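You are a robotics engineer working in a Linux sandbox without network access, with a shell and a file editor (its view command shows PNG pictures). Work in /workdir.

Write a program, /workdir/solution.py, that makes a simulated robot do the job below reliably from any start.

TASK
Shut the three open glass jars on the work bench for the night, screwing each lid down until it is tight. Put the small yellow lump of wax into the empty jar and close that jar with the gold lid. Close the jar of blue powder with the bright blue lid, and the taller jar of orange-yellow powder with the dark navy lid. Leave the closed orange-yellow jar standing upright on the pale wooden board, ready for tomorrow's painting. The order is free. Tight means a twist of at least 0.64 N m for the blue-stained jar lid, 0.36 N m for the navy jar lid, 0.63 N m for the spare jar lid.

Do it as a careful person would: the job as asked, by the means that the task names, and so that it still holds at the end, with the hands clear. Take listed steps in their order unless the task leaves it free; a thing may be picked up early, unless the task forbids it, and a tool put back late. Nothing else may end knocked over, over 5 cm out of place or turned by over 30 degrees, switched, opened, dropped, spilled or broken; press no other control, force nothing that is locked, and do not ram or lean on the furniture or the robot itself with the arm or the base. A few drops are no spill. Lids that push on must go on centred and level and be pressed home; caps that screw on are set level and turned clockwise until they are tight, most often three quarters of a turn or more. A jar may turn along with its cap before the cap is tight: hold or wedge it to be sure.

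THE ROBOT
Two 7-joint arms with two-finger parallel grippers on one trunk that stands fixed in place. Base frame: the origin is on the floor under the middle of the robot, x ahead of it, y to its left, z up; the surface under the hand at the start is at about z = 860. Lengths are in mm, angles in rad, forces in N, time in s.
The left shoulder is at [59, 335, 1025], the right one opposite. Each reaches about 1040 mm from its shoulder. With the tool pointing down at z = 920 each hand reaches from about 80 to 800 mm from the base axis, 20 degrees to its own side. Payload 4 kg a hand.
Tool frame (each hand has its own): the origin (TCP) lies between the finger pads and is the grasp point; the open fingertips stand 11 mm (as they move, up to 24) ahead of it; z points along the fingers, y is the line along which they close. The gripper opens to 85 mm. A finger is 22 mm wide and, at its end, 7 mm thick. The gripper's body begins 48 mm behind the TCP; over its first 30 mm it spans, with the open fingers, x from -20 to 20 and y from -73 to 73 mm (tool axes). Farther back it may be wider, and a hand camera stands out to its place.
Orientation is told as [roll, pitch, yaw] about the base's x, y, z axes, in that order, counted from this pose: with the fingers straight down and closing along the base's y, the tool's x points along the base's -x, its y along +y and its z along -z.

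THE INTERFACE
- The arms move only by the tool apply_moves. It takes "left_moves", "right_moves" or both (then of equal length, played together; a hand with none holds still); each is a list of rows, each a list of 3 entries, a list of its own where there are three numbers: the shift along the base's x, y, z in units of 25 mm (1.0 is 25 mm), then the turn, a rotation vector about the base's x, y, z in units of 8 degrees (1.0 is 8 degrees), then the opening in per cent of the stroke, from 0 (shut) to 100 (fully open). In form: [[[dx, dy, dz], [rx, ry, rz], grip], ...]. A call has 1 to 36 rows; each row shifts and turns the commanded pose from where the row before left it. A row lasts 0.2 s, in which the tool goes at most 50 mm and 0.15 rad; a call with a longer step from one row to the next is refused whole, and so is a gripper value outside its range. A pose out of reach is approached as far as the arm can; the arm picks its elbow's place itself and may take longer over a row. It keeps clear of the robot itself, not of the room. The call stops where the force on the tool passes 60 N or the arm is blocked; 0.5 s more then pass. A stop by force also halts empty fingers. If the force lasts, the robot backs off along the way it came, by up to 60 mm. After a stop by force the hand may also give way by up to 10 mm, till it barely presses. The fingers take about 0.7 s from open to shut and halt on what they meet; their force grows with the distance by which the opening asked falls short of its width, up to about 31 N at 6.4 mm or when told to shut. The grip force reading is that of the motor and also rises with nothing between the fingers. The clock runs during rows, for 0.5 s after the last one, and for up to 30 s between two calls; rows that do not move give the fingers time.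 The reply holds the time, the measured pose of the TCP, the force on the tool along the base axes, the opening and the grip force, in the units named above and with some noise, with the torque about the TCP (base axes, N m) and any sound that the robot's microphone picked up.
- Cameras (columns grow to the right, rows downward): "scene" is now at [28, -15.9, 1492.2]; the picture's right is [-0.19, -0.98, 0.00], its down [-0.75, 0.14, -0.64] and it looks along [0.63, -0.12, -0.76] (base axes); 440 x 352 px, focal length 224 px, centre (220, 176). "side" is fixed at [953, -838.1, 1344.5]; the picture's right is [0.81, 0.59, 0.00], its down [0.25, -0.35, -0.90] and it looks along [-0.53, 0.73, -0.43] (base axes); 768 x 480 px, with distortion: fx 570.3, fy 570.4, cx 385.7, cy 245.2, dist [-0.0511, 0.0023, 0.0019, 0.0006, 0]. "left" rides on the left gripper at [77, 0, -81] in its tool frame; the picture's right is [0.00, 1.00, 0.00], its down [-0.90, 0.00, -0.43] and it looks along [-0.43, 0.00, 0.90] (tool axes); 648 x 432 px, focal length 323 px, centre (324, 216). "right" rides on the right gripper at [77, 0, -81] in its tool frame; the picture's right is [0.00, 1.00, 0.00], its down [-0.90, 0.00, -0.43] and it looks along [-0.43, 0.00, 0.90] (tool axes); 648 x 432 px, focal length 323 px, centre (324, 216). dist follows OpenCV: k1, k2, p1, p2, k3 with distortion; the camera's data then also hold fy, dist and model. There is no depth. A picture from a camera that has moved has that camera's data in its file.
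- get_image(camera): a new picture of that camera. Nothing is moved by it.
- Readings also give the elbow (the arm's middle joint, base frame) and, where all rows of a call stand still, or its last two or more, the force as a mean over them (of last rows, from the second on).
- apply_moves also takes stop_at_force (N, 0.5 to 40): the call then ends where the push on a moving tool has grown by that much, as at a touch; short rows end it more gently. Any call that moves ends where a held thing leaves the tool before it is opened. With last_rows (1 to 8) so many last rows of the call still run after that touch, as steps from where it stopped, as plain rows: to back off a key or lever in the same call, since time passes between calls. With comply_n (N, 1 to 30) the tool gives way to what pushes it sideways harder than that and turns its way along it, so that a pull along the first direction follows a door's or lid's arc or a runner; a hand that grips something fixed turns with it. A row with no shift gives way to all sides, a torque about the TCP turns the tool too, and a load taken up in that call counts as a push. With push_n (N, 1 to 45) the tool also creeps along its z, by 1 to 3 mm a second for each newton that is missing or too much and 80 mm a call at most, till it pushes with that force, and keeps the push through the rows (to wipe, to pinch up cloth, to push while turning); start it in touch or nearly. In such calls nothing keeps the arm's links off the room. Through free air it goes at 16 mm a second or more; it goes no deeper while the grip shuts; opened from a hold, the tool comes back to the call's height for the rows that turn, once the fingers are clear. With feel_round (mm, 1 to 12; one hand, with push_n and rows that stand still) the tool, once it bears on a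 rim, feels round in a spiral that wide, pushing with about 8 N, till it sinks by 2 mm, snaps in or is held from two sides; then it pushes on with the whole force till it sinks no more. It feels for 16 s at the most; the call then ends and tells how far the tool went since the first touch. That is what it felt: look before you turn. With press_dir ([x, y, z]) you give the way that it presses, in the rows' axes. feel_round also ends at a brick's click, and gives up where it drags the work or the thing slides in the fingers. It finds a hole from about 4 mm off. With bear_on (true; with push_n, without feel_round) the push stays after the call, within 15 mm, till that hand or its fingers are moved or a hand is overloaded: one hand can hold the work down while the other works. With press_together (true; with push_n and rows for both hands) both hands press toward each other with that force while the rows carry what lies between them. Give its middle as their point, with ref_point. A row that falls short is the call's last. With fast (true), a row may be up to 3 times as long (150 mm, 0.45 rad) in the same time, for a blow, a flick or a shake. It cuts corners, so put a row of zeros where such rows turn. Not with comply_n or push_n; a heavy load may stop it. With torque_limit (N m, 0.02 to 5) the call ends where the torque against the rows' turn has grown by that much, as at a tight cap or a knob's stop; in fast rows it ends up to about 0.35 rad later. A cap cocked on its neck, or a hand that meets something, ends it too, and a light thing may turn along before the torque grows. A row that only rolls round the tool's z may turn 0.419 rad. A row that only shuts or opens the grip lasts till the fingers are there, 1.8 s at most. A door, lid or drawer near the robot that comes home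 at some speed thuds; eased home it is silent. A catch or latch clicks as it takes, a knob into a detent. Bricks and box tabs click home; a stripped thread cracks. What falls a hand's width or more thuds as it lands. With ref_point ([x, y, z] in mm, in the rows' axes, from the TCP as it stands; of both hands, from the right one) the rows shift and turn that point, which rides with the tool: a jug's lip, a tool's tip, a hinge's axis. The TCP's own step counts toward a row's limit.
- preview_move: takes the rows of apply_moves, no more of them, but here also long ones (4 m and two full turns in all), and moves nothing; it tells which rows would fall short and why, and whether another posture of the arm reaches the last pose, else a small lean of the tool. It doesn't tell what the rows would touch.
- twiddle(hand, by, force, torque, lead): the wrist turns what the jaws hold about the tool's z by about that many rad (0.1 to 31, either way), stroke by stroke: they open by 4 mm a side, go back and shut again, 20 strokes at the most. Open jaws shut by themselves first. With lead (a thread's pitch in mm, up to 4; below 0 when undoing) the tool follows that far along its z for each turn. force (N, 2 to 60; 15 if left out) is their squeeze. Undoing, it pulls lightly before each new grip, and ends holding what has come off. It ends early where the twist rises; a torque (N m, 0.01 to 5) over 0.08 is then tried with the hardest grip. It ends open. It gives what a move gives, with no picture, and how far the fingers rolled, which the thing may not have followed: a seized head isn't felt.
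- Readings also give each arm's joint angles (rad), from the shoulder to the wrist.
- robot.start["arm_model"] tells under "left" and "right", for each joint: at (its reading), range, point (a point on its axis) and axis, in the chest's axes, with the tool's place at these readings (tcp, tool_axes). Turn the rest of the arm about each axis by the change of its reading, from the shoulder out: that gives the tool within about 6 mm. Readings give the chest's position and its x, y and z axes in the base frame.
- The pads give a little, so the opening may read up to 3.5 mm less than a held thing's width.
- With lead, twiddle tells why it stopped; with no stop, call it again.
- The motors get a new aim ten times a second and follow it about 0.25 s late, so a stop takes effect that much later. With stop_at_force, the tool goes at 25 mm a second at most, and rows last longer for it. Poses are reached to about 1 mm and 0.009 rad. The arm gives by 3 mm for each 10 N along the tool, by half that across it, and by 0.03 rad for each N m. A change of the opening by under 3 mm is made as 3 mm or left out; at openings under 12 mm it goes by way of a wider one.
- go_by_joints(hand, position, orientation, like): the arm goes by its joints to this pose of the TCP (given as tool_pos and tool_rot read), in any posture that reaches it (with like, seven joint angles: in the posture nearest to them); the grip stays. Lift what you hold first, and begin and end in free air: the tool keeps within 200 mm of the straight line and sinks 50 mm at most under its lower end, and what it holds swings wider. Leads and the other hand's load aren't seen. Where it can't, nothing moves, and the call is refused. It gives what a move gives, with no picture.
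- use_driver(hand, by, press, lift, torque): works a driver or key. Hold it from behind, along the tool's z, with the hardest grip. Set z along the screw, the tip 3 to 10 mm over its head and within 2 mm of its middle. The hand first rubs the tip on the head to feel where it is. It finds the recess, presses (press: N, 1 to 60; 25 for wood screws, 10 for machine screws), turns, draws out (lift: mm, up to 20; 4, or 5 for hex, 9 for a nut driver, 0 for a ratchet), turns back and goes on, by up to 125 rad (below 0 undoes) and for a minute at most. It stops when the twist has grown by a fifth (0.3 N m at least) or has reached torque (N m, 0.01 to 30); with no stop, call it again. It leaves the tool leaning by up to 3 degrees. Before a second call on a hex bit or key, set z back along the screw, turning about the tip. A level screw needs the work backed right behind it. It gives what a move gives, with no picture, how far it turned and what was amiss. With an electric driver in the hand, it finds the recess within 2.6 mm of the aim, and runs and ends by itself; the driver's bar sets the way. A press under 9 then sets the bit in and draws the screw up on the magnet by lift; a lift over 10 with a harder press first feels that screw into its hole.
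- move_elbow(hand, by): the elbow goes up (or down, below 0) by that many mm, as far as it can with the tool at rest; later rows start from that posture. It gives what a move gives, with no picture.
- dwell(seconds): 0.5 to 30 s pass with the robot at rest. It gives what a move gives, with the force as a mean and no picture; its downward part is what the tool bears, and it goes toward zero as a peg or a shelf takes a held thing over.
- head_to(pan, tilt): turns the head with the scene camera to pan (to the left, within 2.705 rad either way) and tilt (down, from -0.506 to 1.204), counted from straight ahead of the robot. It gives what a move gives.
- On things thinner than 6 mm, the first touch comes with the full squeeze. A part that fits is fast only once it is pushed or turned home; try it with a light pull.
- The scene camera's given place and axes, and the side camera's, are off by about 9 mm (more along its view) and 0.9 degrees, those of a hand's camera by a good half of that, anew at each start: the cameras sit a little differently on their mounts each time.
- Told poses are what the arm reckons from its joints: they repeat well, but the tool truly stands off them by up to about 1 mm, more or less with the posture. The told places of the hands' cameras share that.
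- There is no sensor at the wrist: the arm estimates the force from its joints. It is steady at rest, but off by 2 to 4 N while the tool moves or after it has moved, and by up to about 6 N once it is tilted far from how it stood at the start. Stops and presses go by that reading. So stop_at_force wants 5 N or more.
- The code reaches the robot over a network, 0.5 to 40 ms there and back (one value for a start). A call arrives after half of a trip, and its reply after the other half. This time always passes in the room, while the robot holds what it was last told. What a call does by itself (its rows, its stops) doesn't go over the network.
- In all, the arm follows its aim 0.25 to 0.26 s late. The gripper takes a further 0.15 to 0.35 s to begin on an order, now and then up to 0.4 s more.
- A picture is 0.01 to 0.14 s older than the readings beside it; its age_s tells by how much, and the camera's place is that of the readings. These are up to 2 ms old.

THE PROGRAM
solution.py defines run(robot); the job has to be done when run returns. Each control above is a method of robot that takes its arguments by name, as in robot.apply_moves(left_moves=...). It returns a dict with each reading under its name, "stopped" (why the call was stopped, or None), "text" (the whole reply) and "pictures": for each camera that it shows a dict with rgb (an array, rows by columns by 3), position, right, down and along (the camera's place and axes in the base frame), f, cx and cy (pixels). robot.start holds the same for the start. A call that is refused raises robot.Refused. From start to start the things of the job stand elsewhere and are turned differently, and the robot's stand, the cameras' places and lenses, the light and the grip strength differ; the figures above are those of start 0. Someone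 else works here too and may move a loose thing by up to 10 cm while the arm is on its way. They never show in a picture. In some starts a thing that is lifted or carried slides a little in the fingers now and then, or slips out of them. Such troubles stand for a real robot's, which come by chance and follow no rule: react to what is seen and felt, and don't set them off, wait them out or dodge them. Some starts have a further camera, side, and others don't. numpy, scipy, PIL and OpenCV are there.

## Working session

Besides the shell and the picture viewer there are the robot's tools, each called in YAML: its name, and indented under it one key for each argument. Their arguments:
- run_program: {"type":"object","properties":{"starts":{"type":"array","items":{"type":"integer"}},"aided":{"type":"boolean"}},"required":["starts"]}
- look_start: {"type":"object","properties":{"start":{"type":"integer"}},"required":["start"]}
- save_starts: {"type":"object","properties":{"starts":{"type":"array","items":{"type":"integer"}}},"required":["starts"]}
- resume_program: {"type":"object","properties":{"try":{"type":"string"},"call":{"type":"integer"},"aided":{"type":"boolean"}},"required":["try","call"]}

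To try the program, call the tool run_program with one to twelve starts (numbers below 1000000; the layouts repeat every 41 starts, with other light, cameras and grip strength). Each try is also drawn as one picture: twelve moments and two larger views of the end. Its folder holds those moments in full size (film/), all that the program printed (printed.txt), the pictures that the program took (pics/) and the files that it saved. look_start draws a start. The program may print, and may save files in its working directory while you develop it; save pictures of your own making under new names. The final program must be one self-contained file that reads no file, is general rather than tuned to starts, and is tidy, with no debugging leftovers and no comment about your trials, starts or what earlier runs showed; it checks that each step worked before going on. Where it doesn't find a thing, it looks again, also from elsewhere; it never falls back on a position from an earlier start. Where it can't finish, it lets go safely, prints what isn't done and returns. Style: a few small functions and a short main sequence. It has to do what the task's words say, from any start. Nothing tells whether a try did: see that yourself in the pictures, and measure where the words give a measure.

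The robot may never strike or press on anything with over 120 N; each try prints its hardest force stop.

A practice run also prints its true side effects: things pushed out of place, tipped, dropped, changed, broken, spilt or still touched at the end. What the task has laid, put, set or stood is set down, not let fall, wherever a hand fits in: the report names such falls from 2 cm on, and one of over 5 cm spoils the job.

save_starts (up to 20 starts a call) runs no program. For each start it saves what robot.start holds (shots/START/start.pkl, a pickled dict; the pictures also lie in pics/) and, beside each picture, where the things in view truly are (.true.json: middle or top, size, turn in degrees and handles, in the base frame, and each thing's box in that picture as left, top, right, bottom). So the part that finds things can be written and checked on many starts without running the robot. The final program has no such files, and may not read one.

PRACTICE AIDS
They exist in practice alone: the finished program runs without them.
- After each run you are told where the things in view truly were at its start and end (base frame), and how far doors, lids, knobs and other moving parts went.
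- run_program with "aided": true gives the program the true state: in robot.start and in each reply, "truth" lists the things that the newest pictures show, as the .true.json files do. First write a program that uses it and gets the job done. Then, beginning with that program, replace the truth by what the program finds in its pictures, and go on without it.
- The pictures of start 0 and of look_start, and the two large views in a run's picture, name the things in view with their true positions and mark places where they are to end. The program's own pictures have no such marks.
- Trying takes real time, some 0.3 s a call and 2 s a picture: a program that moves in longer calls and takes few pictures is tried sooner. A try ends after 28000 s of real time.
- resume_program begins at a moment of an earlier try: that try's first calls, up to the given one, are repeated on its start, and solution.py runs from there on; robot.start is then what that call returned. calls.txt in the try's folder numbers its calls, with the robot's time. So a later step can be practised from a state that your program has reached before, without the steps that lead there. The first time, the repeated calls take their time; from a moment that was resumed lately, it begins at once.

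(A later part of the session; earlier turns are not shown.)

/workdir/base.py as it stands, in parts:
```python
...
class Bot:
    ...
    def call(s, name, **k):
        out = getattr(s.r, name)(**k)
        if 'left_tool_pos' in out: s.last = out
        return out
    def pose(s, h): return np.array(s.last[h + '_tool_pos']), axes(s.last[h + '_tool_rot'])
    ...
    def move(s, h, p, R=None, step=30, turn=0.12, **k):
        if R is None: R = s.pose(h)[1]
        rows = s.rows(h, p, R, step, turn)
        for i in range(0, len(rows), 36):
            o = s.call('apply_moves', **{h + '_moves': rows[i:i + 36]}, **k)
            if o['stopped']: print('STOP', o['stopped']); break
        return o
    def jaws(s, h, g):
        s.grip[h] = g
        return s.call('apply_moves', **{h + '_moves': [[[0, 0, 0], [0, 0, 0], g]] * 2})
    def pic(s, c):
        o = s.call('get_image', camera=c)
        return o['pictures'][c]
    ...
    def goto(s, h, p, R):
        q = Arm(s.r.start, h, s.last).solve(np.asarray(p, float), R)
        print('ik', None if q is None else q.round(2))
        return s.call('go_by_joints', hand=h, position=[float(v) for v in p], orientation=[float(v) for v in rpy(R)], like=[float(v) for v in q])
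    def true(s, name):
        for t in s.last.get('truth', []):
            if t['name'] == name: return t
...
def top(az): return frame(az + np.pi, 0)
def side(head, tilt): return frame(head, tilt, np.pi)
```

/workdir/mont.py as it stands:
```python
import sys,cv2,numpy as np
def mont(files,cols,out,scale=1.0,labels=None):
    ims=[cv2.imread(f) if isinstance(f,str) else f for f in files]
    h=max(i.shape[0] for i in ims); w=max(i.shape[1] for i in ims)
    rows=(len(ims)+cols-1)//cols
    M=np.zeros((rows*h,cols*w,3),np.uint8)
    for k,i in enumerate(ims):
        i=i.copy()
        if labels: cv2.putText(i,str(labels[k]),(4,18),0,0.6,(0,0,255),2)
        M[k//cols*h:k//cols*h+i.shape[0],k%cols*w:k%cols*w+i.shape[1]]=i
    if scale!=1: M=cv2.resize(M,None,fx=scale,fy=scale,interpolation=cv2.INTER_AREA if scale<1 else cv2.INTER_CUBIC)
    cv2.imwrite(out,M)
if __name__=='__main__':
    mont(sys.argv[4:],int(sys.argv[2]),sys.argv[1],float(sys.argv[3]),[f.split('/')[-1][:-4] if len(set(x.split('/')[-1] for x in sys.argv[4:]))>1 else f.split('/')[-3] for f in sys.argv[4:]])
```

run_program:
  starts: [4,5,7,21]

```text
start 4: the program ran to its end; ended at 36 s after 24 calls; force stops 0; side effects: none; picture: runs/008_start4/film.png
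truly, at the start (base frame, mm): wax lump middle [310.0, -133.0, 865.0], turned -155.0 degrees; spare jar middle [634.0, 169.0, 903.0], turned 130.0 degrees; blue pigment jar middle [793.0, 387.0, 903.0], turned 128.0 degrees; ochre pigment jar middle [870.0, -138.0, 918.0], turned 49.0 degrees; birch painting panel middle [737.0, -256.0, 869.0], turned -87.0 degrees; spare jar lid middle [430.0, 300.0, 865.0], turned -90.0 degrees; blue-stained jar lid middle [530.0, 350.0, 865.0], turned -90.0 degrees; navy jar lid middle [490.0, 50.0, 865.0], turned -90.0 degrees; pigment spoon middle [650.0, 425.0, 867.0], turned 5.0 degrees; white tissue middle [647.0, -74.0, 861.0], its own corners [[618.0, 0.0, 861.0], [577.0, -112.0, 860.0], [675.0, -148.0, 860.0], [716.0, -36.0, 862.0]], 100% lying open; lilac tissue middle [649.0, -53.0, 860.0], its own corners [[627.0, 24.0, 860.0], [576.0, -85.0, 860.0], [671.0, -129.0, 860.0], [722.0, -21.0, 860.0]], 100% lying open; pencil middle [671.0, 8.0, 863.0], turned 157.0 degrees
truly, at the end (base frame, mm): wax lump middle [310.0, -133.0, 865.0], turned -155.0 degrees; spare jar middle [634.0, 169.0, 903.0], turned 130.0 degrees; blue pigment jar middle [793.0, 387.0, 903.0], turned 128.0 degrees; ochre pigment jar middle [870.0, -138.0, 918.0], turned 49.0 degrees; birch painting panel middle [737.0, -256.0, 869.0], turned -87.0 degrees; spare jar lid middle [430.0, 300.0, 865.0], turned -90.0 degrees; blue-stained jar lid middle [530.0, 350.0, 865.0], turned -90.0 degrees; batch stamp middle [530.0, -520.0, 899.0], turned -90.0 degrees; recipe card middle [380.0, -580.0, 860.0], its own corners [[338.0, -519.0, 860.0], [346.0, -646.0, 860.0], [422.0, -641.0, 860.0], [413.0, -514.0, 860.0]], 100% lying open; navy jar lid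 middle [490.0, 50.0, 865.0], turned -90.0 degrees
truly, parts that move: right hot plate heat dial turns from 210 (shut) to 0 (open) degrees: 210 at the start, 210 to 210 on the way, 210 at the end
ik [ 0.24 -0.54 -0.    1.88  0.03  1.28 -0.06]
ik [ 0.24 -0.54 -0.    1.88  0.03  1.28 -0.06]
left 16.4 [0.225, -0.536, -0.003, 1.876, 0.026, 1.283, -0.052] 12.7 1.5
left 18.1 [-0.021, -0.204, -0.103, 1.895, 0.251, 0.696, -0.394] 2.6 1.4
left 19.9 [0.007, 0.237, -0.129, 1.513, -0.007, 0.607, 0.059] 3.0 1.3
left 22.2 [0.311, 0.326, -0.206, 1.314, 0.12, 0.899, -0.096] 3.7 1.8
left 24.5 [0.302, 0.159, -0.351, 1.335, -0.009, 1.398, 0.229] 3.4 1.2
left 26.5 [-0.028, -0.225, -0.012, 1.637, -0.007, 1.559, 0.017] 3.2 1.2
right 26.5 [0.232, -0.539, -0.003, 1.88, 0.03, 1.278, -0.061] 0.0 1.0
right 28.3 [0.073, -0.209, 0.168, 1.892, 0.133, 0.681, -0.134] 2.7 1.5
right 29.8 [0.11, 0.227, 0.168, 1.531, -0.314, 0.63, 0.387] 2.5 1.3
right 31.4 [0.424, 0.274, 0.08, 1.379, -0.091, 0.883, 0.119] 2.2 1.2
right 33.0 [0.49, 0.113, -0.061, 1.375, -0.079, 1.401, 0.328] 2.3 1.3
right 35.7 [0.274, -0.236, 0.187, 1.641, 0.058, 1.557, -0.084] 4.3 1.5

start 5: the program ran to its end; ended at 34 s after 24 calls; force stops 0; side effects: none; picture: runs/008_start5/film.png
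truly, at the start (base frame, mm): wax lump middle [375.0, -183.0, 865.0], turned -44.0 degrees; spare jar middle [559.0, 110.0, 903.0], turned -6.0 degrees; blue pigment jar middle [862.0, 281.0, 903.0], turned 24.0 degrees; ochre pigment jar middle [698.0, -94.0, 918.0], turned 75.0 degrees; birch painting panel middle [518.0, -388.0, 869.0], turned -3.0 degrees; white tissue middle [497.0, -74.0, 861.0], its own corners [[468.0, 0.0, 861.0], [427.0, -112.0, 860.0], [525.0, -148.0, 860.0], [566.0, -36.0, 862.0]], 100% lying open; lilac tissue middle [499.0, -53.0, 860.0], its own corners [[477.0, 24.0, 860.0], [426.0, -85.0, 860.0], [521.0, -129.0, 860.0], [572.0, -21.0, 860.0]], 100% lying open; pencil middle [521.0, 8.0, 863.0], turned 157.0 degrees; spare jar lid middle [280.0, 300.0, 865.0], turned -90.0 degrees; navy jar lid middle [340.0, 50.0, 865.0], turned -90.0 degrees; blue-stained jar lid middle [380.0, 350.0, 865.0], turned -90.0 degrees; tin of yellow wax middle [711.0, 8.0, 918.0], turned -90.0 degrees; batch stamp middle [380.0, -520.0, 899.0], turned -90.0 degrees
truly, at the end (base frame, mm): wax lump middle [375.0, -183.0, 865.0], turned -44.0 degrees; spare jar middle [559.0, 110.0, 903.0], turned -6.0 degrees; blue pigment jar middle [862.0, 281.0, 903.0], turned 24.0 degrees; ochre pigment jar middle [698.0, -94.0, 918.0], turned 75.0 degrees; birch painting panel middle [518.0, -388.0, 869.0], turned -3.0 degrees; blue-stained jar lid middle [380.0, 350.0, 865.0], turned -90.0 degrees; spare jar lid middle [280.0, 300.0, 865.0], turned -90.0 degrees; batch stamp middle [380.0, -520.0, 899.0], turned -90.0 degrees; pigment spoon middle [500.0, 425.0, 867.0], turned 5.0 degrees; sponge middle [530.0, -520.0, 876.0]; recipe card middle [230.0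, -580.0, 860.0], its own corners [[188.0, -519.0, 860.0], [196.0, -646.0, 860.0], [272.0, -641.0, 860.0], [263.0, -514.0, 860.0]], 100% lying open; navy jar lid middle [340.0, 50.0, 865.0], turned -90.0 degrees; granite grinding slab middle [515.0, 585.0, 870.0], turned -87.0 degrees; white tissue middle [497.0, -74.0, 861.0], its own corners [[468.0, 0.0, 861.0], [427.0, -112.0, 860.0], [525.0, -148.0, 860.0], [566.0, -36.0, 862.0]], 100% lying open
truly, parts that move: right hot plate heat dial turns from 210 (shut) to 0 (open) degrees: 210 at the start, 210 to 210 on the way, 210 at the end; paint cleaner spray trigger turns from 0 (shut) to 20 (open) degrees: -0 at the start, -0 to -0 on the way, -0 at the end; timer dial turns from 0 (shut) to 355 (open) degrees: 0 at the start, 0 to 0 on the way, 0 at the end
ik [ 0.23 -0.54 -0.    1.88  0.03  1.28 -0.06]
ik [ 0.24 -0.54 -0.    1.88  0.03  1.28 -0.06]
left 17.0 [0.22, -0.536, -0.002, 1.876, 0.019, 1.281, -0.047] 13.0 1.5
left 18.5 [-0.03, -0.204, -0.117, 1.894, 0.262, 0.702, -0.403] 2.8 1.2
left 20.1 [-0.005, 0.239, -0.136, 1.51, -0.016, 0.613, 0.07] 2.7 1.2
left 21.6 [0.312, 0.323, -0.208, 1.323, 0.127, 0.89, -0.105] 2.5 1.3
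left 23.3 [0.305, 0.157, -0.354, 1.335, 0.0, 1.401, 0.223] 2.5 1.6
left 25.4 [-0.033, -0.222, -0.012, 1.634, -0.01, 1.557, 0.019] 3.4 1.1
right 25.4 [0.232, -0.538, 0.0, 1.878, 0.026, 1.279, -0.056] 0.0 1.1
right 27.1 [0.068, -0.209, 0.162, 1.894, 0.136, 0.681, -0.141] 2.7 1.1
right 28.9 [0.106, 0.222, 0.162, 1.536, -0.318, 0.625, 0.387] 2.7 1.6
right 30.4 [0.426, 0.276, 0.08, 1.379, -0.084, 0.881, 0.113] 2.3 1.2
right 31.9 [0.485, 0.112, -0.065, 1.379, -0.084, 1.396, 0.333] 2.3 1.3
right 33.9 [0.279, -0.234, 0.201, 1.637, 0.056, 1.566, -0.082] 2.7 1.7

start 7: the program ran to its end; ended at 36 s after 24 calls; force stops 0; side effects: none; picture: runs/008_start7/film.png
truly, at the start (base frame, mm): wax lump middle [612.0, -225.0, 865.0], turned 127.0 degrees; spare jar middle [424.0, 344.0, 903.0], turned 26.0 degrees; blue pigment jar middle [993.0, 243.0, 903.0], turned 2.0 degrees; ochre pigment jar middle [724.0, 74.0, 918.0], turned -114.0 degrees; birch painting panel middle [755.0, -299.0, 869.0], turned 176.0 degrees; navy jar lid middle [490.0, 0.0, 865.0], turned -90.0 degrees; spare jar lid middle [430.0, 250.0, 865.0], turned -90.0 degrees; blue-stained jar lid middle [530.0, 300.0, 865.0], turned -90.0 degrees; lilac tissue middle [649.0, -103.0, 860.0], its own corners [[627.0, -26.0, 860.0], [576.0, -135.0, 860.0], [671.0, -179.0, 860.0], [722.0, -71.0, 860.0]], 100% lying open; white tissue middle [647.0, -124.0, 861.0], its own corners [[618.0, -50.0, 861.0], [577.0, -162.0, 860.0], [675.0, -198.0, 860.0], [716.0, -86.0, 862.0]], 100% lying open
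truly, at the end (base frame, mm): wax lump middle [612.0, -225.0, 865.0], turned 127.0 degrees; spare jar middle [424.0, 344.0, 903.0], turned 26.0 degrees; blue pigment jar middle [993.0, 243.0, 903.0], turned 2.0 degrees; ochre pigment jar middle [724.0, 74.0, 918.0], turned -114.0 degrees; birch painting panel middle [755.0, -299.0, 869.0], turned 176.0 degrees; spare jar lid middle [430.0, 250.0, 865.0], turned -90.0 degrees; blue-stained jar lid middle [530.0, 300.0, 865.0], turned -90.0 degrees; batch stamp middle [530.0, -570.0, 899.0], turned -90.0 degrees; recipe card middle [380.0, -630.0, 860.0], its own corners [[338.0, -569.0, 860.0], [346.0, -696.0, 860.0], [422.0, -691.0, 860.0], [413.0, -564.0, 860.0]], 100% lying open
truly, parts that move: right hot plate heat dial turns from 210 (shut) to 0 (open) degrees: 210 at the start, 210 to 210 on the way, 210 at the end
ik [ 0.24 -0.54 -0.    1.88  0.03  1.28 -0.07]
ik [ 0.23 -0.54 -0.    1.88  0.03  1.28 -0.06]
left 16.4 [0.22, -0.538, -0.01, 1.876, 0.026, 1.281, -0.054] 12.5 1.9
left 18.2 [-0.023, -0.204, -0.101, 1.897, 0.251, 0.693, -0.391] 2.9 1.3
left 19.9 [0.007, 0.243, -0.126, 1.503, -0.014, 0.62, 0.066] 2.7 1.3
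left 21.5 [0.321, 0.323, -0.197, 1.325, 0.127, 0.892, -0.105] 2.5 1.6
left 23.0 [0.304, 0.154, -0.346, 1.337, -0.014, 1.398, 0.234] 2.7 1.2
left 25.0 [-0.028, -0.227, -0.007, 1.642, -0.012, 1.555, 0.017] 3.1 1.0
right 25.0 [0.232, -0.538, -0.002, 1.878, 0.028, 1.279, -0.058] 0.0 0.9
right 26.9 [0.07, -0.208, 0.164, 1.89, 0.133, 0.682, -0.141] 2.5 1.6
right 29.2 [0.098, 0.22, 0.159, 1.539, -0.328, 0.625, 0.405] 3.5 1.3
right 31.5 [0.426, 0.278, 0.08, 1.382, -0.086, 0.871, 0.115] 3.3 1.0
right 33.8 [0.497, 0.12, -0.061, 1.365, -0.068, 1.412, 0.314] 3.3 1.7
right 35.8 [0.281, -0.243, 0.204, 1.644, 0.052, 1.559, -0.073] 3.2 1.0

start 21: the program ran to its end; ended at 37 s after 24 calls; force stops 0; side effects: none; picture: runs/008_start21/film.png
truly, at the start (base frame, mm): wax lump middle [386.0, -265.0, 865.0], turned 32.0 degrees; spare jar middle [690.0, 2.0, 903.0], turned 171.0 degrees; blue pigment jar middle [752.0, 194.0, 903.0], turned 47.0 degrees; ochre pigment jar middle [632.0, -295.0, 918.0], turned -87.0 degrees; birch painting panel middle [866.0, -343.0, 869.0], turned -125.0 degrees; dried dye root middle [645.0, -299.0, 951.0], turned -112.0 degrees; dried dye root middle [651.0, -304.0, 952.0], turned -117.0 degrees; spare jar lid middle [430.0, 200.0, 865.0], turned -90.0 degrees; navy jar lid middle [490.0, -50.0, 865.0], turned -90.0 degrees; blue-stained jar lid middle [530.0, 250.0, 865.0], turned -90.0 degrees; white tissue middle [647.0, -174.0, 861.0], its own corners [[618.0, -100.0, 861.0], [577.0, -212.0, 860.0], [675.0, -248.0, 860.0], [716.0, -136.0, 862.0]], 100% lying open; lilac tissue middle [649.0, -153.0, 860.0], its own corners [[627.0, -76.0, 860.0], [576.0, -184.0, 860.0], [671.0, -229.0, 860.0], [722.0,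 -121.0, 860.0]], 100% lying open; pencil middle [671.0, -92.0, 863.0], turned 157.0 degrees
truly, at the end (base frame, mm): wax lump middle [386.0, -265.0, 865.0], turned 32.0 degrees; spare jar middle [690.0, 2.0, 903.0], turned 171.0 degrees; blue pigment jar middle [752.0, 194.0, 903.0], turned 47.0 degrees; ochre pigment jar middle [632.0, -295.0, 918.0], turned -87.0 degrees; birch painting panel middle [866.0, -343.0, 869.0], turned -125.0 degrees; spare jar lid middle [430.0, 200.0, 865.0], turned -90.0 degrees; blue-stained jar lid middle [530.0, 250.0, 865.0], turned -90.0 degrees
truly, parts that move: right hot plate heat dial turns from 210 (shut) to 0 (open) degrees: 210 at the start, 210 to 210 on the way, 210 at the end
ik [ 0.24 -0.54 -0.    1.88  0.03  1.28 -0.06]
ik [ 0.24 -0.54 -0.    1.88  0.03  1.28 -0.07]
left 16.2 [0.216, -0.536, -0.009, 1.876, 0.023, 1.281, -0.047] 12.3 2.0
left 17.7 [-0.028, -0.202, -0.108, 1.892, 0.25, 0.703, -0.393] 2.5 1.3
left 20.0 [0.0, 0.23, -0.131, 1.527, -0.016, 0.59, 0.065] 3.7 1.4
left 22.6 [0.304, 0.328, -0.209, 1.314, 0.112, 0.897, -0.08] 3.9 1.7
left 24.1 [0.311, 0.159, -0.349, 1.337, 0.0, 1.398, 0.22] 2.6 1.1
left 26.2 [-0.024, -0.222, -0.009, 1.632, -0.009, 1.564, 0.023] 3.4 1.0
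right 26.2 [0.229, -0.539, -0.007, 1.88, 0.03, 1.276, -0.058] 0.0 0.8
right 28.0 [0.072, -0.209, 0.169, 1.892, 0.124, 0.682, -0.131] 2.7 1.6
right 30.4 [0.106, 0.222, 0.168, 1.532, -0.323, 0.634, 0.396] 3.1 1.2
right 32.7 [0.431, 0.278, 0.086, 1.377, -0.084, 0.878, 0.113] 3.2 1.1
right 35.0 [0.494, 0.119, -0.058, 1.368, -0.077, 1.408, 0.323] 3.5 1.7
right 37.1 [0.279, -0.237, 0.202, 1.642, 0.056, 1.559, -0.072] 3.4 1.1
```

```bash
cd /workdir; ls runs; ls runs/008*/pics
```

```text
003_start0
004_start0
005_start0
006_start0
007_start0
008_start21
008_start4
008_start5
008_start7
runs/008_start21/pics:
000_left.json
000_left.png
000_right.json
000_right.png
000_scene.json
000_scene.png
000_side.json
000_side.png
005_left.json
005_left.png
007_left.json
007_left.png
009_left.json
009_left.png
012_left.json
012_left.png
014_left.json
014_left.png
016_left.json
016_left.png
017_right.json
017_right.png
020_right.json
020_right.png
022_right.json
022_right.png
024_right.json
024_right.png
027_right.json
027_right.png
029_right.json
029_right.png

runs/008_start4/pics:
000_left.json
000_left.png
000_right.json
000_right.png
000_scene.json
000_scene.png
000_side.json
000_side.png
005_left.json
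005_left.png
007_left.json
007_left.png
009_left.json
009_left.png
012_left.json
012_left.png
014_left.json
014_left.png
016_left.json
016_left.png
017_right.json
017_right.png
020_right.json
020_right.png
022_right.json
022_right.png
024_right.json
024_right.png
026_right.json
026_right.png
029_right.json
029_right.png

runs/008_start5/pics:
000_left.json
000_left.png
000_right.json
000_right.png
000_scene.json
000_scene.png
000_side.json
000_side.png
005_left.json
005_left.png
007_left.json
007_left.png
009_left.json
009_left.png
011_left.json
011_left.png
014_left.json
014_left.png
016_left.json
016_left.png
017_right.json
017_right.png
019_right.json
019_right.png
022_right.json
022_right.png
024_right.json
024_right.png
026_right.json
026_right.png
029_right.json
029_right.png

runs/008_start7/pics:
000_left.json
000_left.png
000_right.json
000_right.png
000_scene.json
000_scene.png
000_side.json
000_side.png
005_left.json
005_left.png
007_left.json
007_left.png
009_left.json
009_left.png
012_left.json
012_left.png
014_left.json
014_left.png
016_left.json
016_left.png
017_right.json
017_right.png
020_right.json
020_right.png
022_right.json
022_right.png
024_right.json
024_right.png
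027_right.json
027_right.png
029_right.json
029_right.png
```

```bash
cd /workdir; P=runs/008_start4/pics; python3 mont.py v/a.png 4 0.75 $(ls $P/*.png | grep -v 000_)
```

```text
(no output)
```

View /workdir/v/a.png

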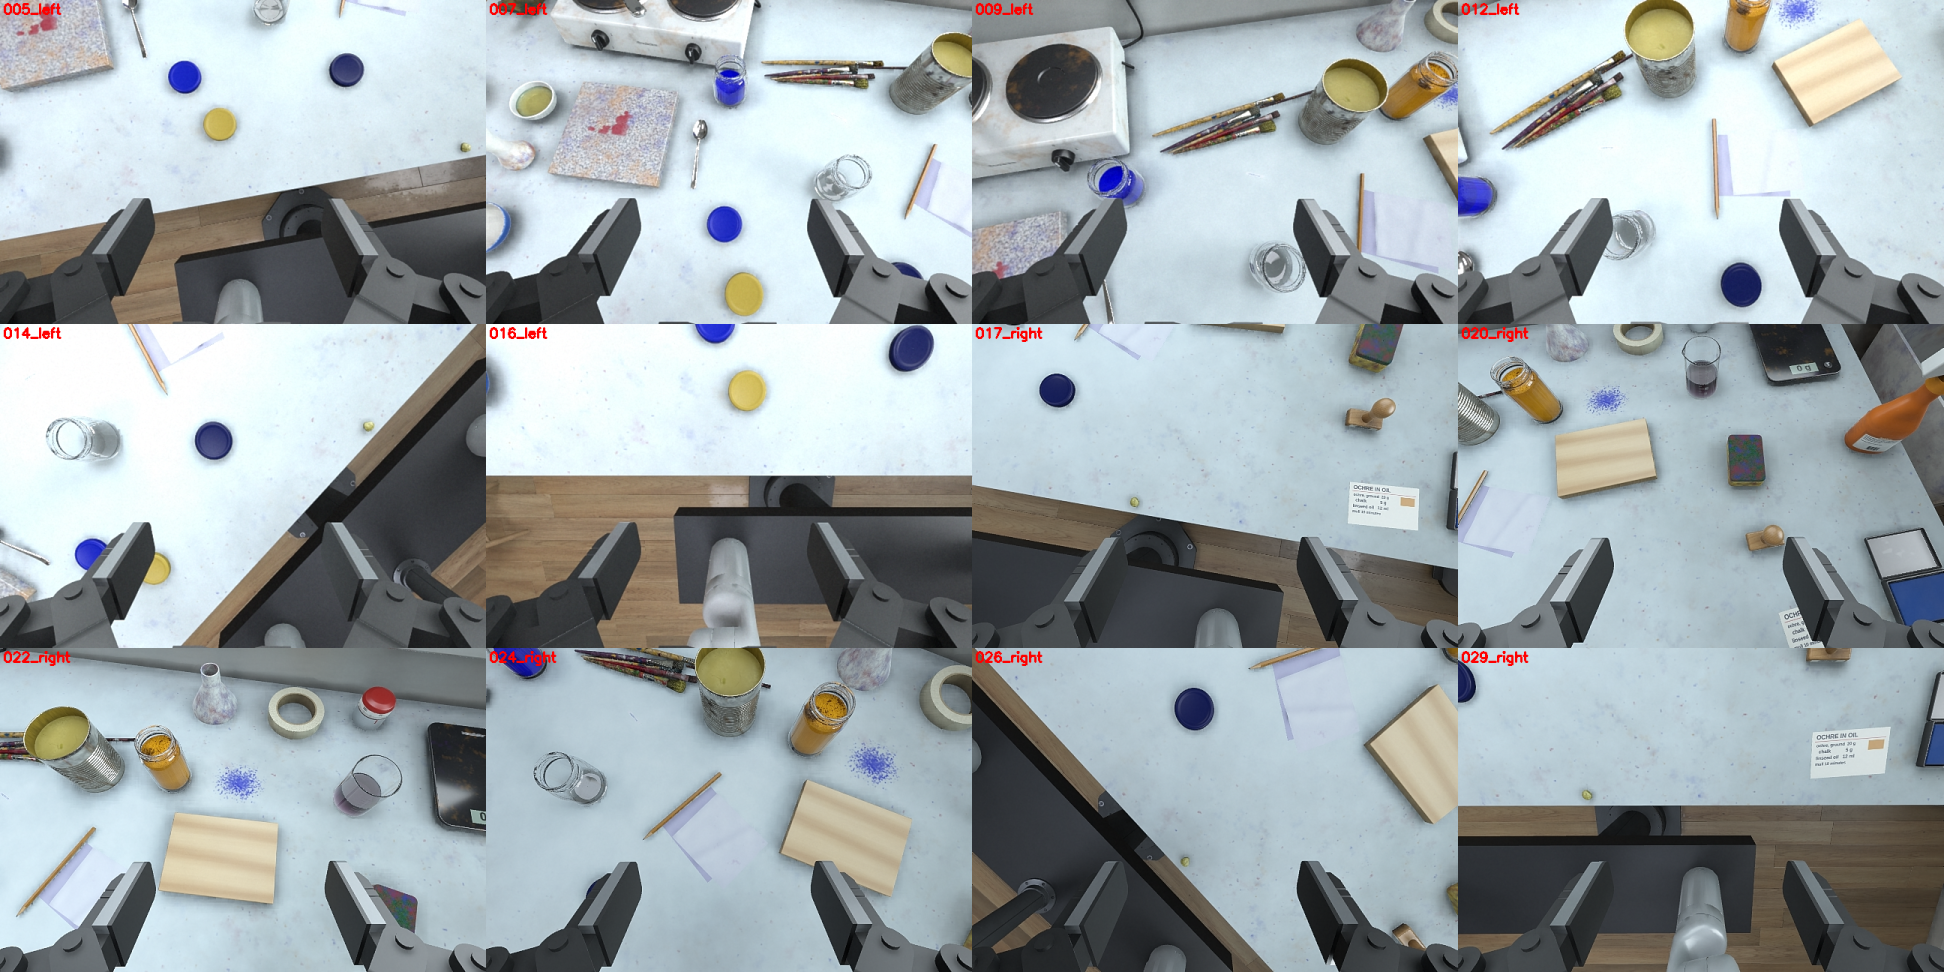

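```bash
cd /workdir; cat > e3.py <<'E'
def run(robot):
    b = Bot(robot); rad = np.radians
    b.call('dwell', seconds=0.5)
    b.grip = {'left': 0, 'right': 0}
    J = np.array([407, 74, 860.]); Z = np.array([0, 0, 1.]); H = rad(75)
    def st(tag):
        l = b.last; t = b.true('spare jar lid'); j = b.true('spare jar')
        print(tag, l['left_tool_pos'], l['left_wrist_force'], t and (t['centre'], t['tilt']), j and (j['centre'][:2], j['tilt']), (l['stopped'] or '')[:0], [x[:100] for x in l['text'].split('\n') if not x.startswith(('left', 'right', 'chest', 'head', 'time', 'stopped'))])
    d = np.array([np.cos(H), np.sin(H), 0]); e = np.array([-d[1], d[0], 0])
    b.jaws('right', 100); b.jaws('right', 0)
    for mode, off in ((0, 1.2 * d), (0, 2.5 * d), (0, -2.5 * d), (0, 2.5 * e), (1, 2.5 * d), (1, -2.5 * e)):
        b.move('left', J + off + 112 * Z, top(H))
        b.move('left', J + off + 112 * Z, top(H))
        b.call('apply_moves', left_moves=[[[0,0,-.08],[0,0,0],0]]*10, stop_at_force=5); st(str(off.round(1)))
        if mode == 0:
            a = np.arange(0, 25) * 2 * np.pi / 8
            r = np.minimum(np.minimum(a / 4, 2.5), (a[-1] - a) / 1.)
            P = np.c_[r * np.cos(a), r * np.sin(a), 0 * a]
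            b.call('apply_moves', left_moves=[[list(x / 25), [0, 0, 0], 0] for x in np.diff(P, axis=0)], push_n=6); st('   spiral')
        else:
            b.call('apply_moves', left_moves=[[[0,0,0],[0,0,0],0]]*4, push_n=10, feel_round=4); st('   feel')
        b.call('apply_moves', left_moves=[[[0,0,0],[0,0,0],0]]*4, push_n=12); st('   push')
        b.move('left', b.pose('left')[0] + 14 * Z)
E
cat base.py e3.py > solution.py
```

```text
(no output)
```

resume_program:
  try: "004_start0"
  call: 23
  aided: true

```text
start 0: the program ran to its end; ended at 134 s after 39 calls; force stops 0; side effects: spare jar is still touched; spare jar/cap is still touched; picture: runs/009_start0/film.png
truly, at the start (base frame, mm): wax lump middle [580.0, -327.0, 865.0], turned 104.0 degrees; spare jar middle [407.0, 74.0, 903.0], turned 94.0 degrees; blue pigment jar middle [758.0, 269.0, 903.0], turned -118.0 degrees; ochre pigment jar middle [679.0, 103.0, 918.0], turned 159.0 degrees; birch painting panel middle [442.0, -428.0, 869.0], turned 162.0 degrees; spare jar lid middle [430.0, 250.0, 865.0], turned -90.0 degrees; blue-stained jar lid middle [530.0, 300.0, 865.0], turned -90.0 degrees; navy jar lid middle [490.0, 0.0, 865.0], turned -90.0 degrees; white tissue middle [647.0, -124.0, 861.0], its own corners [[618.0, -50.0, 861.0], [577.0, -162.0, 860.0], [675.0, -198.0, 860.0], [716.0, -86.0, 862.0]], 100% lying open; lilac tissue middle [649.0, -103.0, 860.0], its own corners [[627.0, -26.0, 860.0], [576.0, -135.0, 860.0], [671.0, -179.0, 860.0], [722.0, -71.0, 860.0]], 100% lying open; pigment spoon middle [650.0, 375.0, 867.0], turned 5.0 degrees; pencil middle [671.0, -42.0, 863.0], turned 157.0 degrees
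truly, at the end (base frame, mm): wax lump middle [580.0, -327.0, 865.0], turned 104.0 degrees; spare jar middle [407.0, 74.0, 903.0], turned 94.0 degrees; blue pigment jar middle [758.0, 269.0, 903.0], turned -118.0 degrees; ochre pigment jar middle [679.0, 103.0, 918.0], turned 159.0 degrees; birch painting panel middle [442.0, -428.0, 869.0], turned 162.0 degrees; spare jar lid middle [401.0, 74.0, 954.0], turned -86.0 degrees; navy jar lid middle [490.0, 0.0, 865.0], turned -90.0 degrees; blue-stained jar lid middle [530.0, 300.0, 865.0], turned -90.0 degrees; pencil middle [671.0, -42.0, 863.0], turned 157.0 degrees; lilac tissue middle [649.0, -103.0, 860.0], its own corners [[627.0, -26.0, 860.0], [576.0, -135.0, 860.0], [671.0, -179.0, 860.0], [722.0, -71.0, 860.0]], 100% lying open; white tissue middle [647.0, -124.0, 861.0], its own corners [[618.0, -50.0, 861.0], [577.0, -162.0, 860.0], [675.0, -198.0, 860.0], [716.0, -86.0, 862.0]], 100% lying open; typed paper slip middle [780.0, 109.0, 860.0], its own corners [[784.0, 126.0, 860.0], [771.0, 95.0, 860.0], [776.0, 93.0, 860.0], [789.0, 124.0, 860.0]], 100% lying open; pigment spoon middle [650.0, 375.0, 867.0], turned 5.0 degrees
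[0.3 1.2 0. ] [407.9, 74.4, 960.8] [0.7, -0.6, 1.9] ([408.0, 74.0, 946.0], 0) ([408.0, 74.0], 0)  []
   spiral [407.8, 74.6, 960.8] [-1.3, 0.8, 5.2] ([408.0, 74.0, 946.0], 0) ([407.0, 74.0], 0)  []
   push [407.8, 74.6, 960.7] [-3.0, 0.4, 13.2] ([408.0, 74.0, 946.0], 0) ([407.0, 74.0], 0)  []
[0.6 2.4 0. ] [407.9, 76.7, 963.1] [0.4, -1.9, 1.7] ([408.0, 76.0, 949.0], 5) ([408.0, 74.0], 0)  []
   spiral [407.9, 76.0, 960.9] [0.0, -2.7, 4.9] ([408.0, 75.0, 946.0], 0) ([407.0, 74.0], 0)  []
   push [407.9, 75.8, 960.8] [-1.4, -1.9, 11.8] ([408.0, 74.0, 946.0], 0) ([407.0, 74.0], 0)  []
[-0.6 -2.4 -0. ] [406.6, 71.3, 965.2] [-1.8, -0.7, 1.4] ([406.0, 70.0, 951.0], 2) ([408.0, 74.0], 0)  []
   spiral [406.6, 71.4, 961.4] [-2.5, 1.4, 6.2] ([406.0, 70.0, 948.0], 11) ([407.0, 74.0], 0)  []
   push [406.8, 71.4, 961.1] [-3.9, 2.4, 11.6] ([407.0, 70.0, 947.0], 11) ([408.0, 74.0], 0)  []
[-2.4  0.6  0. ] [405.1, 74.0, 963.7] [1.4, -0.4, -0.8] ([405.0, 73.0, 951.0], 1) ([408.0, 74.0], 0)  []
   spiral [406.2, 74.8, 959.7] [4.3, 1.7, 5.2] ([406.0, 74.0, 947.0], 1) ([406.0, 74.0], 0)  []
   push [406.7, 74.8, 959.4] [3.3, 3.5, 11.3] ([406.0, 74.0, 946.0], 0) ([406.0, 74.0], 0)  []
[0.6 2.4 0. ] [407.0, 75.8, 959.7] [0.2, -0.3, 0.2] ([407.0, 75.0, 947.0], 1) ([407.0, 74.0], 1)  []
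   feel [408.3, 77.5, 959.7] [-2.7, -1.3, 7.1] ([408.0, 76.0, 946.0], 0) ([408.0, 76.0], 0)  ['the left tool went since the first touch: [1.0, 1.8, -0.3]']
   push [408.4, 77.4, 959.7] [-3.7, -2.0, 12.6] ([408.0, 76.0, 946.0], 0) ([408.0, 76.0], 0)  []
[ 2.4 -0.6 -0. ] [409.1, 73.7, 964.1] [-1.2, 0.0, 0.6] ([409.0, 73.0, 951.0], 0) ([407.0, 74.0], 0)  []
   feel [405.3, 74.6, 959.2] [4.6, -0.1, 6.8] ([405.0, 74.0, 946.0], 0) ([405.0, 74.0], 0)  ['the left tool went since the first touch: [-4.0, 1.2, -4.8]']
   push [405.3, 74.6, 959.1] [4.2, 0.8, 11.8] ([405.0, 74.0, 946.0], 0) ([405.0, 74.0], 0)  []
```

```bash
cd /workdir; cat > e5.py <<'E'
def run(robot):
    b = Bot(robot); rad = np.radians
    J = np.array([407, 74, 860.]); W = np.array([580, -327, 860.]); Z = np.array([0, 0, 1.])
    def st(tag, h='right'):
        l = b.last; t = b.true('wax lump'); j = b.true('spare jar')
        print(tag, l[h + '_tool_pos'], l[h + '_wrist_force'], l[h + '_finger_gap'], l[h + '_grip_force'], t and (t['centre'], t['tilt']), j and (j['centre'], j['tilt']), (l['stopped'] or '')[:30], [x[:100] for x in l['text'].split('\n') if not x.startswith(('left', 'right', 'chest', 'head', 'time', 'stopped'))])
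    b.goto('left', J + [-20, 230, 170], side(rad(-80), rad(55)))
    R = top(rad(-76))
    b.goto('right', W + 200 * Z, R); b.pic('right'); b.jaws('right', 45)
    b.move('right', W + 70 * Z, R); b.pic('right')
    b.move('right', W + 28 * Z, R, step=10); b.pic('right'); st('down')
    b.jaws('right', 0); st('shut')
    b.move('right', W + 170 * Z, R); b.pic('right'); st('up')
    R = top(rad(10))
    b.move('right', J + 170 * Z, R); b.pic('right'); st('over')
    b.move('right', J + 120 * Z, R); b.pic('right'); st('over')
    b.move('right', J + 50 * Z, R, step=3, stop_at_force=6); b.pic('right'); b.pic('left'); st('in')
    b.move('right', b.pose('right')[0] + 2 * Z, R); st('in')
    b.jaws('right', (b.last['right_finger_gap'] + 4) / .85); b.pic('left'); st('open')
    b.move('right', J + 170 * Z, R, step=10); b.pic('right'); b.pic('left'); st('out')
E
cat base.py e5.py > solution.py
```

```text
(no output)
```

run_program:
  starts: [0]
  aided: true

```text
start 0: the program ran to its end; ended at 37 s after 24 calls; force stops 0; side effects: none; picture: runs/010_start0/film.png
truly, at the start (base frame, mm): wax lump middle [580.0, -327.0, 865.0], turned 104.0 degrees; spare jar middle [407.0, 74.0, 903.0], turned 94.0 degrees; blue pigment jar middle [758.0, 269.0, 903.0], turned -118.0 degrees; ochre pigment jar middle [679.0, 103.0, 918.0], turned 159.0 degrees; birch painting panel middle [442.0, -428.0, 869.0], turned 162.0 degrees; spare jar lid middle [430.0, 250.0, 865.0], turned -90.0 degrees; blue-stained jar lid middle [530.0, 300.0, 865.0], turned -90.0 degrees; navy jar lid middle [490.0, 0.0, 865.0], turned -90.0 degrees; white tissue middle [647.0, -124.0, 861.0], its own corners [[618.0, -50.0, 861.0], [577.0, -162.0, 860.0], [675.0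, -198.0, 860.0], [716.0, -86.0, 862.0]], 100% lying open; lilac tissue middle [649.0, -103.0, 860.0], its own corners [[627.0, -26.0, 860.0], [576.0, -135.0, 860.0], [671.0, -179.0, 860.0], [722.0, -71.0, 860.0]], 100% lying open; pigment spoon middle [650.0, 375.0, 867.0], turned 5.0 degrees; pencil middle [671.0, -42.0, 863.0], turned 157.0 degrees
truly, at the end (base frame, mm): wax lump middle [579.0, -327.0, 865.0], turned 103.0 degrees; spare jar middle [407.0, 74.0, 903.0], turned 94.0 degrees; blue pigment jar middle [758.0, 269.0, 903.0], turned -118.0 degrees; ochre pigment jar middle [679.0, 103.0, 918.0], turned 159.0 degrees; birch painting panel middle [442.0, -428.0, 869.0], turned 162.0 degrees; spare jar lid middle [430.0, 250.0, 865.0], turned -90.0 degrees; navy jar lid middle [490.0, 0.0, 865.0], turned -90.0 degrees; blue-stained jar lid middle [530.0, 300.0, 865.0], turned -90.0 degrees; pigment spoon middle [650.0, 375.0, 867.0], turned 5.0 degrees; pencil middle [671.0, -42.0, 863.0], turned 157.0 degrees; lilac tissue middle [649.0, -103.0, 860.0], its own corners [[627.0, -26.0, 860.0], [576.0, -135.0, 860.0], [671.0, -179.0, 860.0], [722.0, -71.0, 860.0]], 100% lying open; white tissue middle [647.0, -124.0, 861.0], its own corners [[618.0, -50.0, 861.0], [577.0, -162.0, 860.0], [675.0, -198.0, 860.0], [716.0, -86.0, 862.0]], 100% lying open; granite grinding slab middle [665.0, 535.0, 870.0], turned -87.0 degrees; typed paper slip middle [780.0, 109.0, 860.0], its own corners [[784.0, 126.0, 860.0], [771.0, 95.0, 860.0], [776.0, 93.0, 860.0], [789.0, 124.0, 860.0]], 100% lying open; weighing dish middle [450.0, 690.0, 875.0], turned -90.0 degrees
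ik [-0.67  0.32 -0.    2.01 -0.81  1.46  2.45]
ik [ 0.    0.51  0.    1.13 -0.    1.5  -1.33]
down [580.1, -327.0, 886.9] [0.6, 0.2, -0.1] 38.9 0.0 ([580.0, -327.0, 865.0], 0) ([407.0, 74.0, 903.0], 0)  []
shut [580.7, -326.5, 893.3] [0.4, 0.6, 9.7] 0.0 20.9 ([580.0, -327.0, 865.0], 0) ([407.0, 74.0, 903.0], 0)  []
STOP stopped in row 3 (right hand): the held thing left the tool; the commanded pose is now the measured one
up [579.2, -327.2, 950.0] [0.5, 0.6, -0.3] 0.0 25.6 ([579.0, -327.0, 865.0], 0) ([407.0, 74.0, 903.0], 0) stopped in row 3 (right hand): []
over [407.0, 73.0, 1029.4] [1.2, 0.0, 0.0] 0.0 25.2 ([579.0, -327.0, 865.0], 0) ([407.0, 74.0, 903.0], 0)  []
over [406.7, 73.9, 980.4] [0.1, -0.3, 1.3] 0.0 25.3 ([579.0, -327.0, 865.0], 0) ([407.0, 74.0, 903.0], 0)  []
STOP stopped in row 21 (right hand): the force on the tool changed by as much as was asked; the commanded pose now lies on the row's line, as far along as the tool got
in [407.3, 74.3, 927.1] [0.6, 0.8, 1.7] 0.0 24.8 ([579.0, -327.0, 865.0], 0) ([407.0, 74.0, 903.0], 0) stopped in row 21 (right hand) []
in [406.9, 74.3, 928.8] [0.5, -0.2, 0.5] 0.0 25.1 ([579.0, -327.0, 865.0], 0) ([407.0, 74.0, 903.0], 0)  []
open [407.2, 74.0, 929.0] [0.7, -0.7, 1.0] 3.9 0.0 ([579.0, -327.0, 865.0], 0) ([407.0, 74.0, 903.0], 0)  []
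out [406.8, 74.2, 1031.4] [0.6, 0.3, 0.1] 3.9 0.1 ([579.0, -327.0, 865.0], 0) ([407.0, 74.0, 903.0], 0)  []
```

```bash
cd /workdir; P=runs/010_start0/pics; python3 mont.py v/a.png 3 0.85 $(ls $P/*.png | grep -v 000_ | sed -n '2p;3p;4p;6p;7p;8p;9p;10p;11p')
```

```text
(no output)
```

View /workdir/v/a.png

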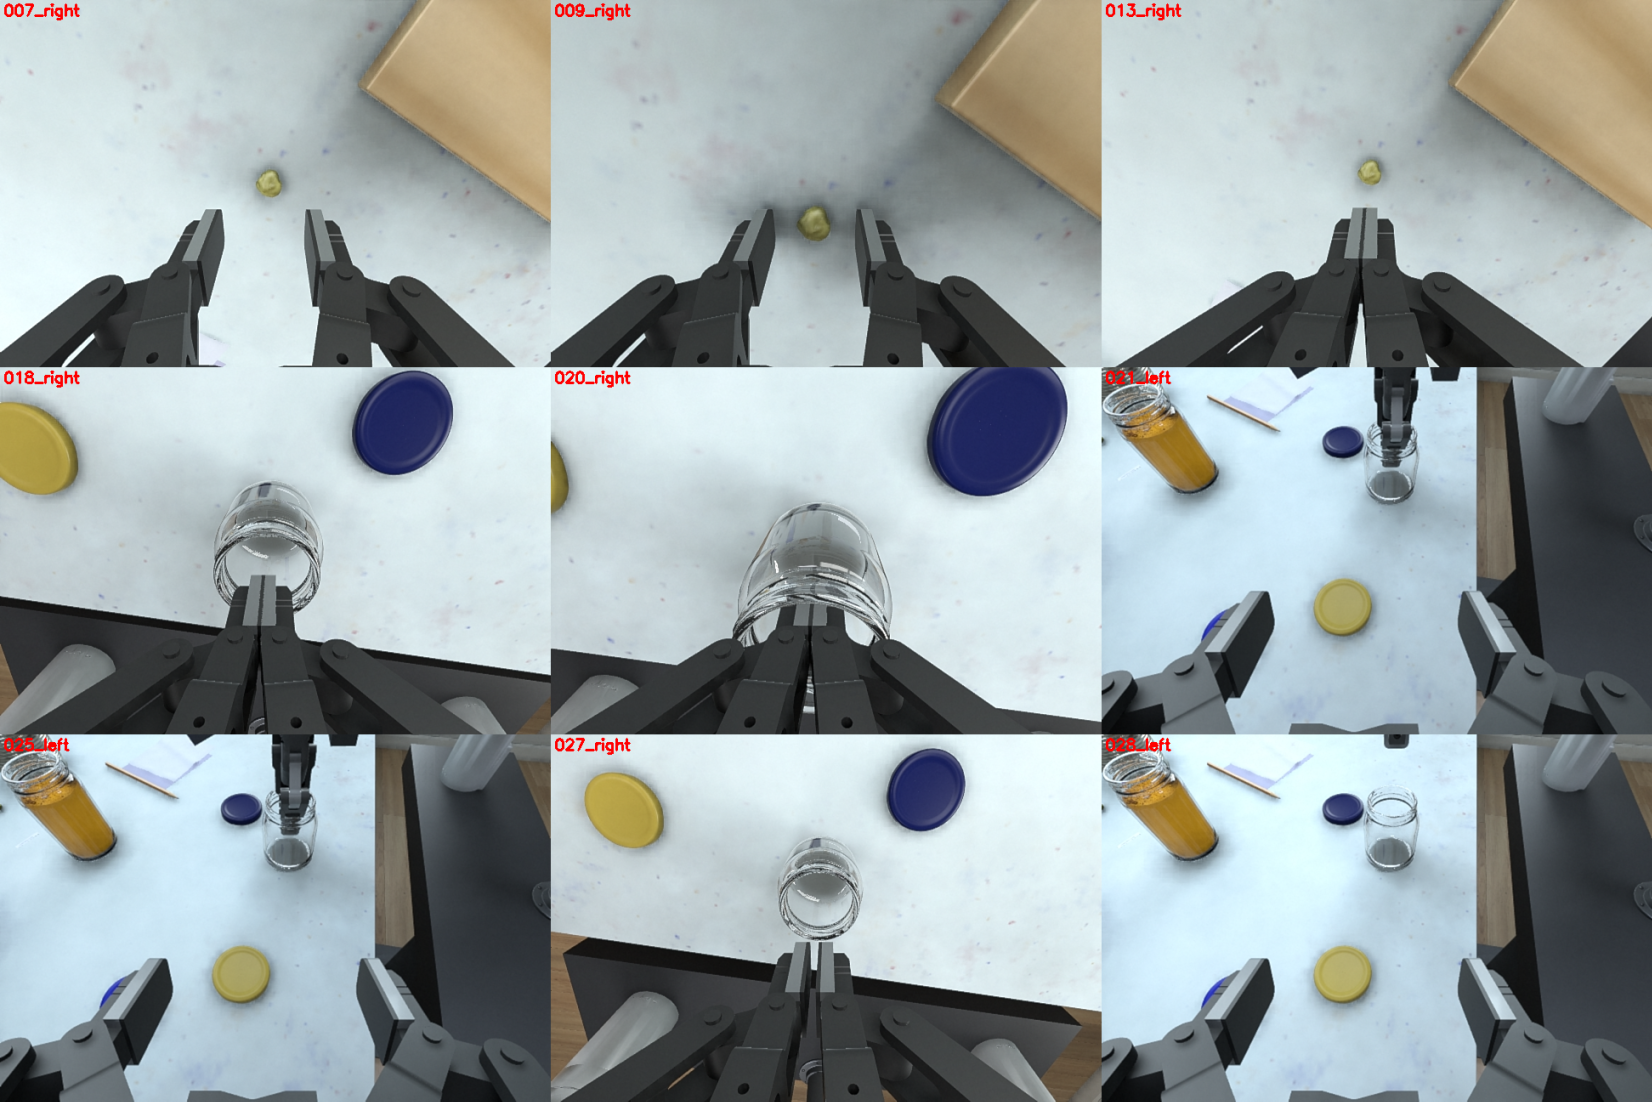

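```bash
cd /workdir; head -9 runs/010_start0/calls.txt | tail -5; cat > e5.py <<'E'
def run(robot):
    b = Bot(robot); rad = np.radians
    b.call('dwell', seconds=.5)
    b.grip['right'] = 45
    J = np.array([407, 74, 860.]); W = np.array([580, -327, 860.]); Z = np.array([0, 0, 1.])
    def st(tag, h='right'):
        l = b.last; t = b.true('wax lump'); j = b.true('spare jar')
        print(tag, l[h + '_tool_pos'], l[h + '_wrist_force'], l[h + '_finger_gap'], l[h + '_grip_force'], t and (t['centre'], t['tilt'], t['yaw']), j and (j['centre'], j['tilt']), (l['stopped'] or '')[:30], [x[:100] for x in l['text'].split('\n') if not x.startswith(('left', 'right', 'chest', 'head', 'time', 'stopped'))])
    R = top(rad(-76))
    b.jaws('right', 32)
    b.move('right', W + 32 * Z, R, step=10); st('down')
    b.move('right', W + 18 * Z, R, step=1.5, stop_at_force=5); b.pic('right'); st('touch')
    b.move('right', b.pose('right')[0] + .8 * Z, R); st('lift')
    b.jaws('right', 22); st('22')
    b.jaws('right', 16); st('16'); b.pic('right')
    b.jaws('right', 0); st('shut')
    b.move('right', W + 170 * Z, R); b.pic('right'); st('up')
    R = top(rad(10))
    b.move('right', J + 170 * Z, R); b.pic('right'); st('over')
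    b.move('right', J + 120 * Z, R); st('over')
    b.move('right', J + 50 * Z, R, step=3, stop_at_force=6); b.pic('right'); b.pic('left'); st('in')
    b.move('right', b.pose('right')[0] + 2 * Z, R); st('in')
    b.jaws('right', (b.last['right_finger_gap'] + 4) / .85); b.pic('left'); st('open')
    b.move('right', J + 170 * Z, R, step=10); b.pic('right'); b.pic('left'); st('out')
E
cat base.py e5.py > solution.py
```

```text
5 18.1 s apply_moves
6 18.1 s get_image
7 19.6 s apply_moves
8 19.7 s get_image
9 21.2 s apply_moves
```

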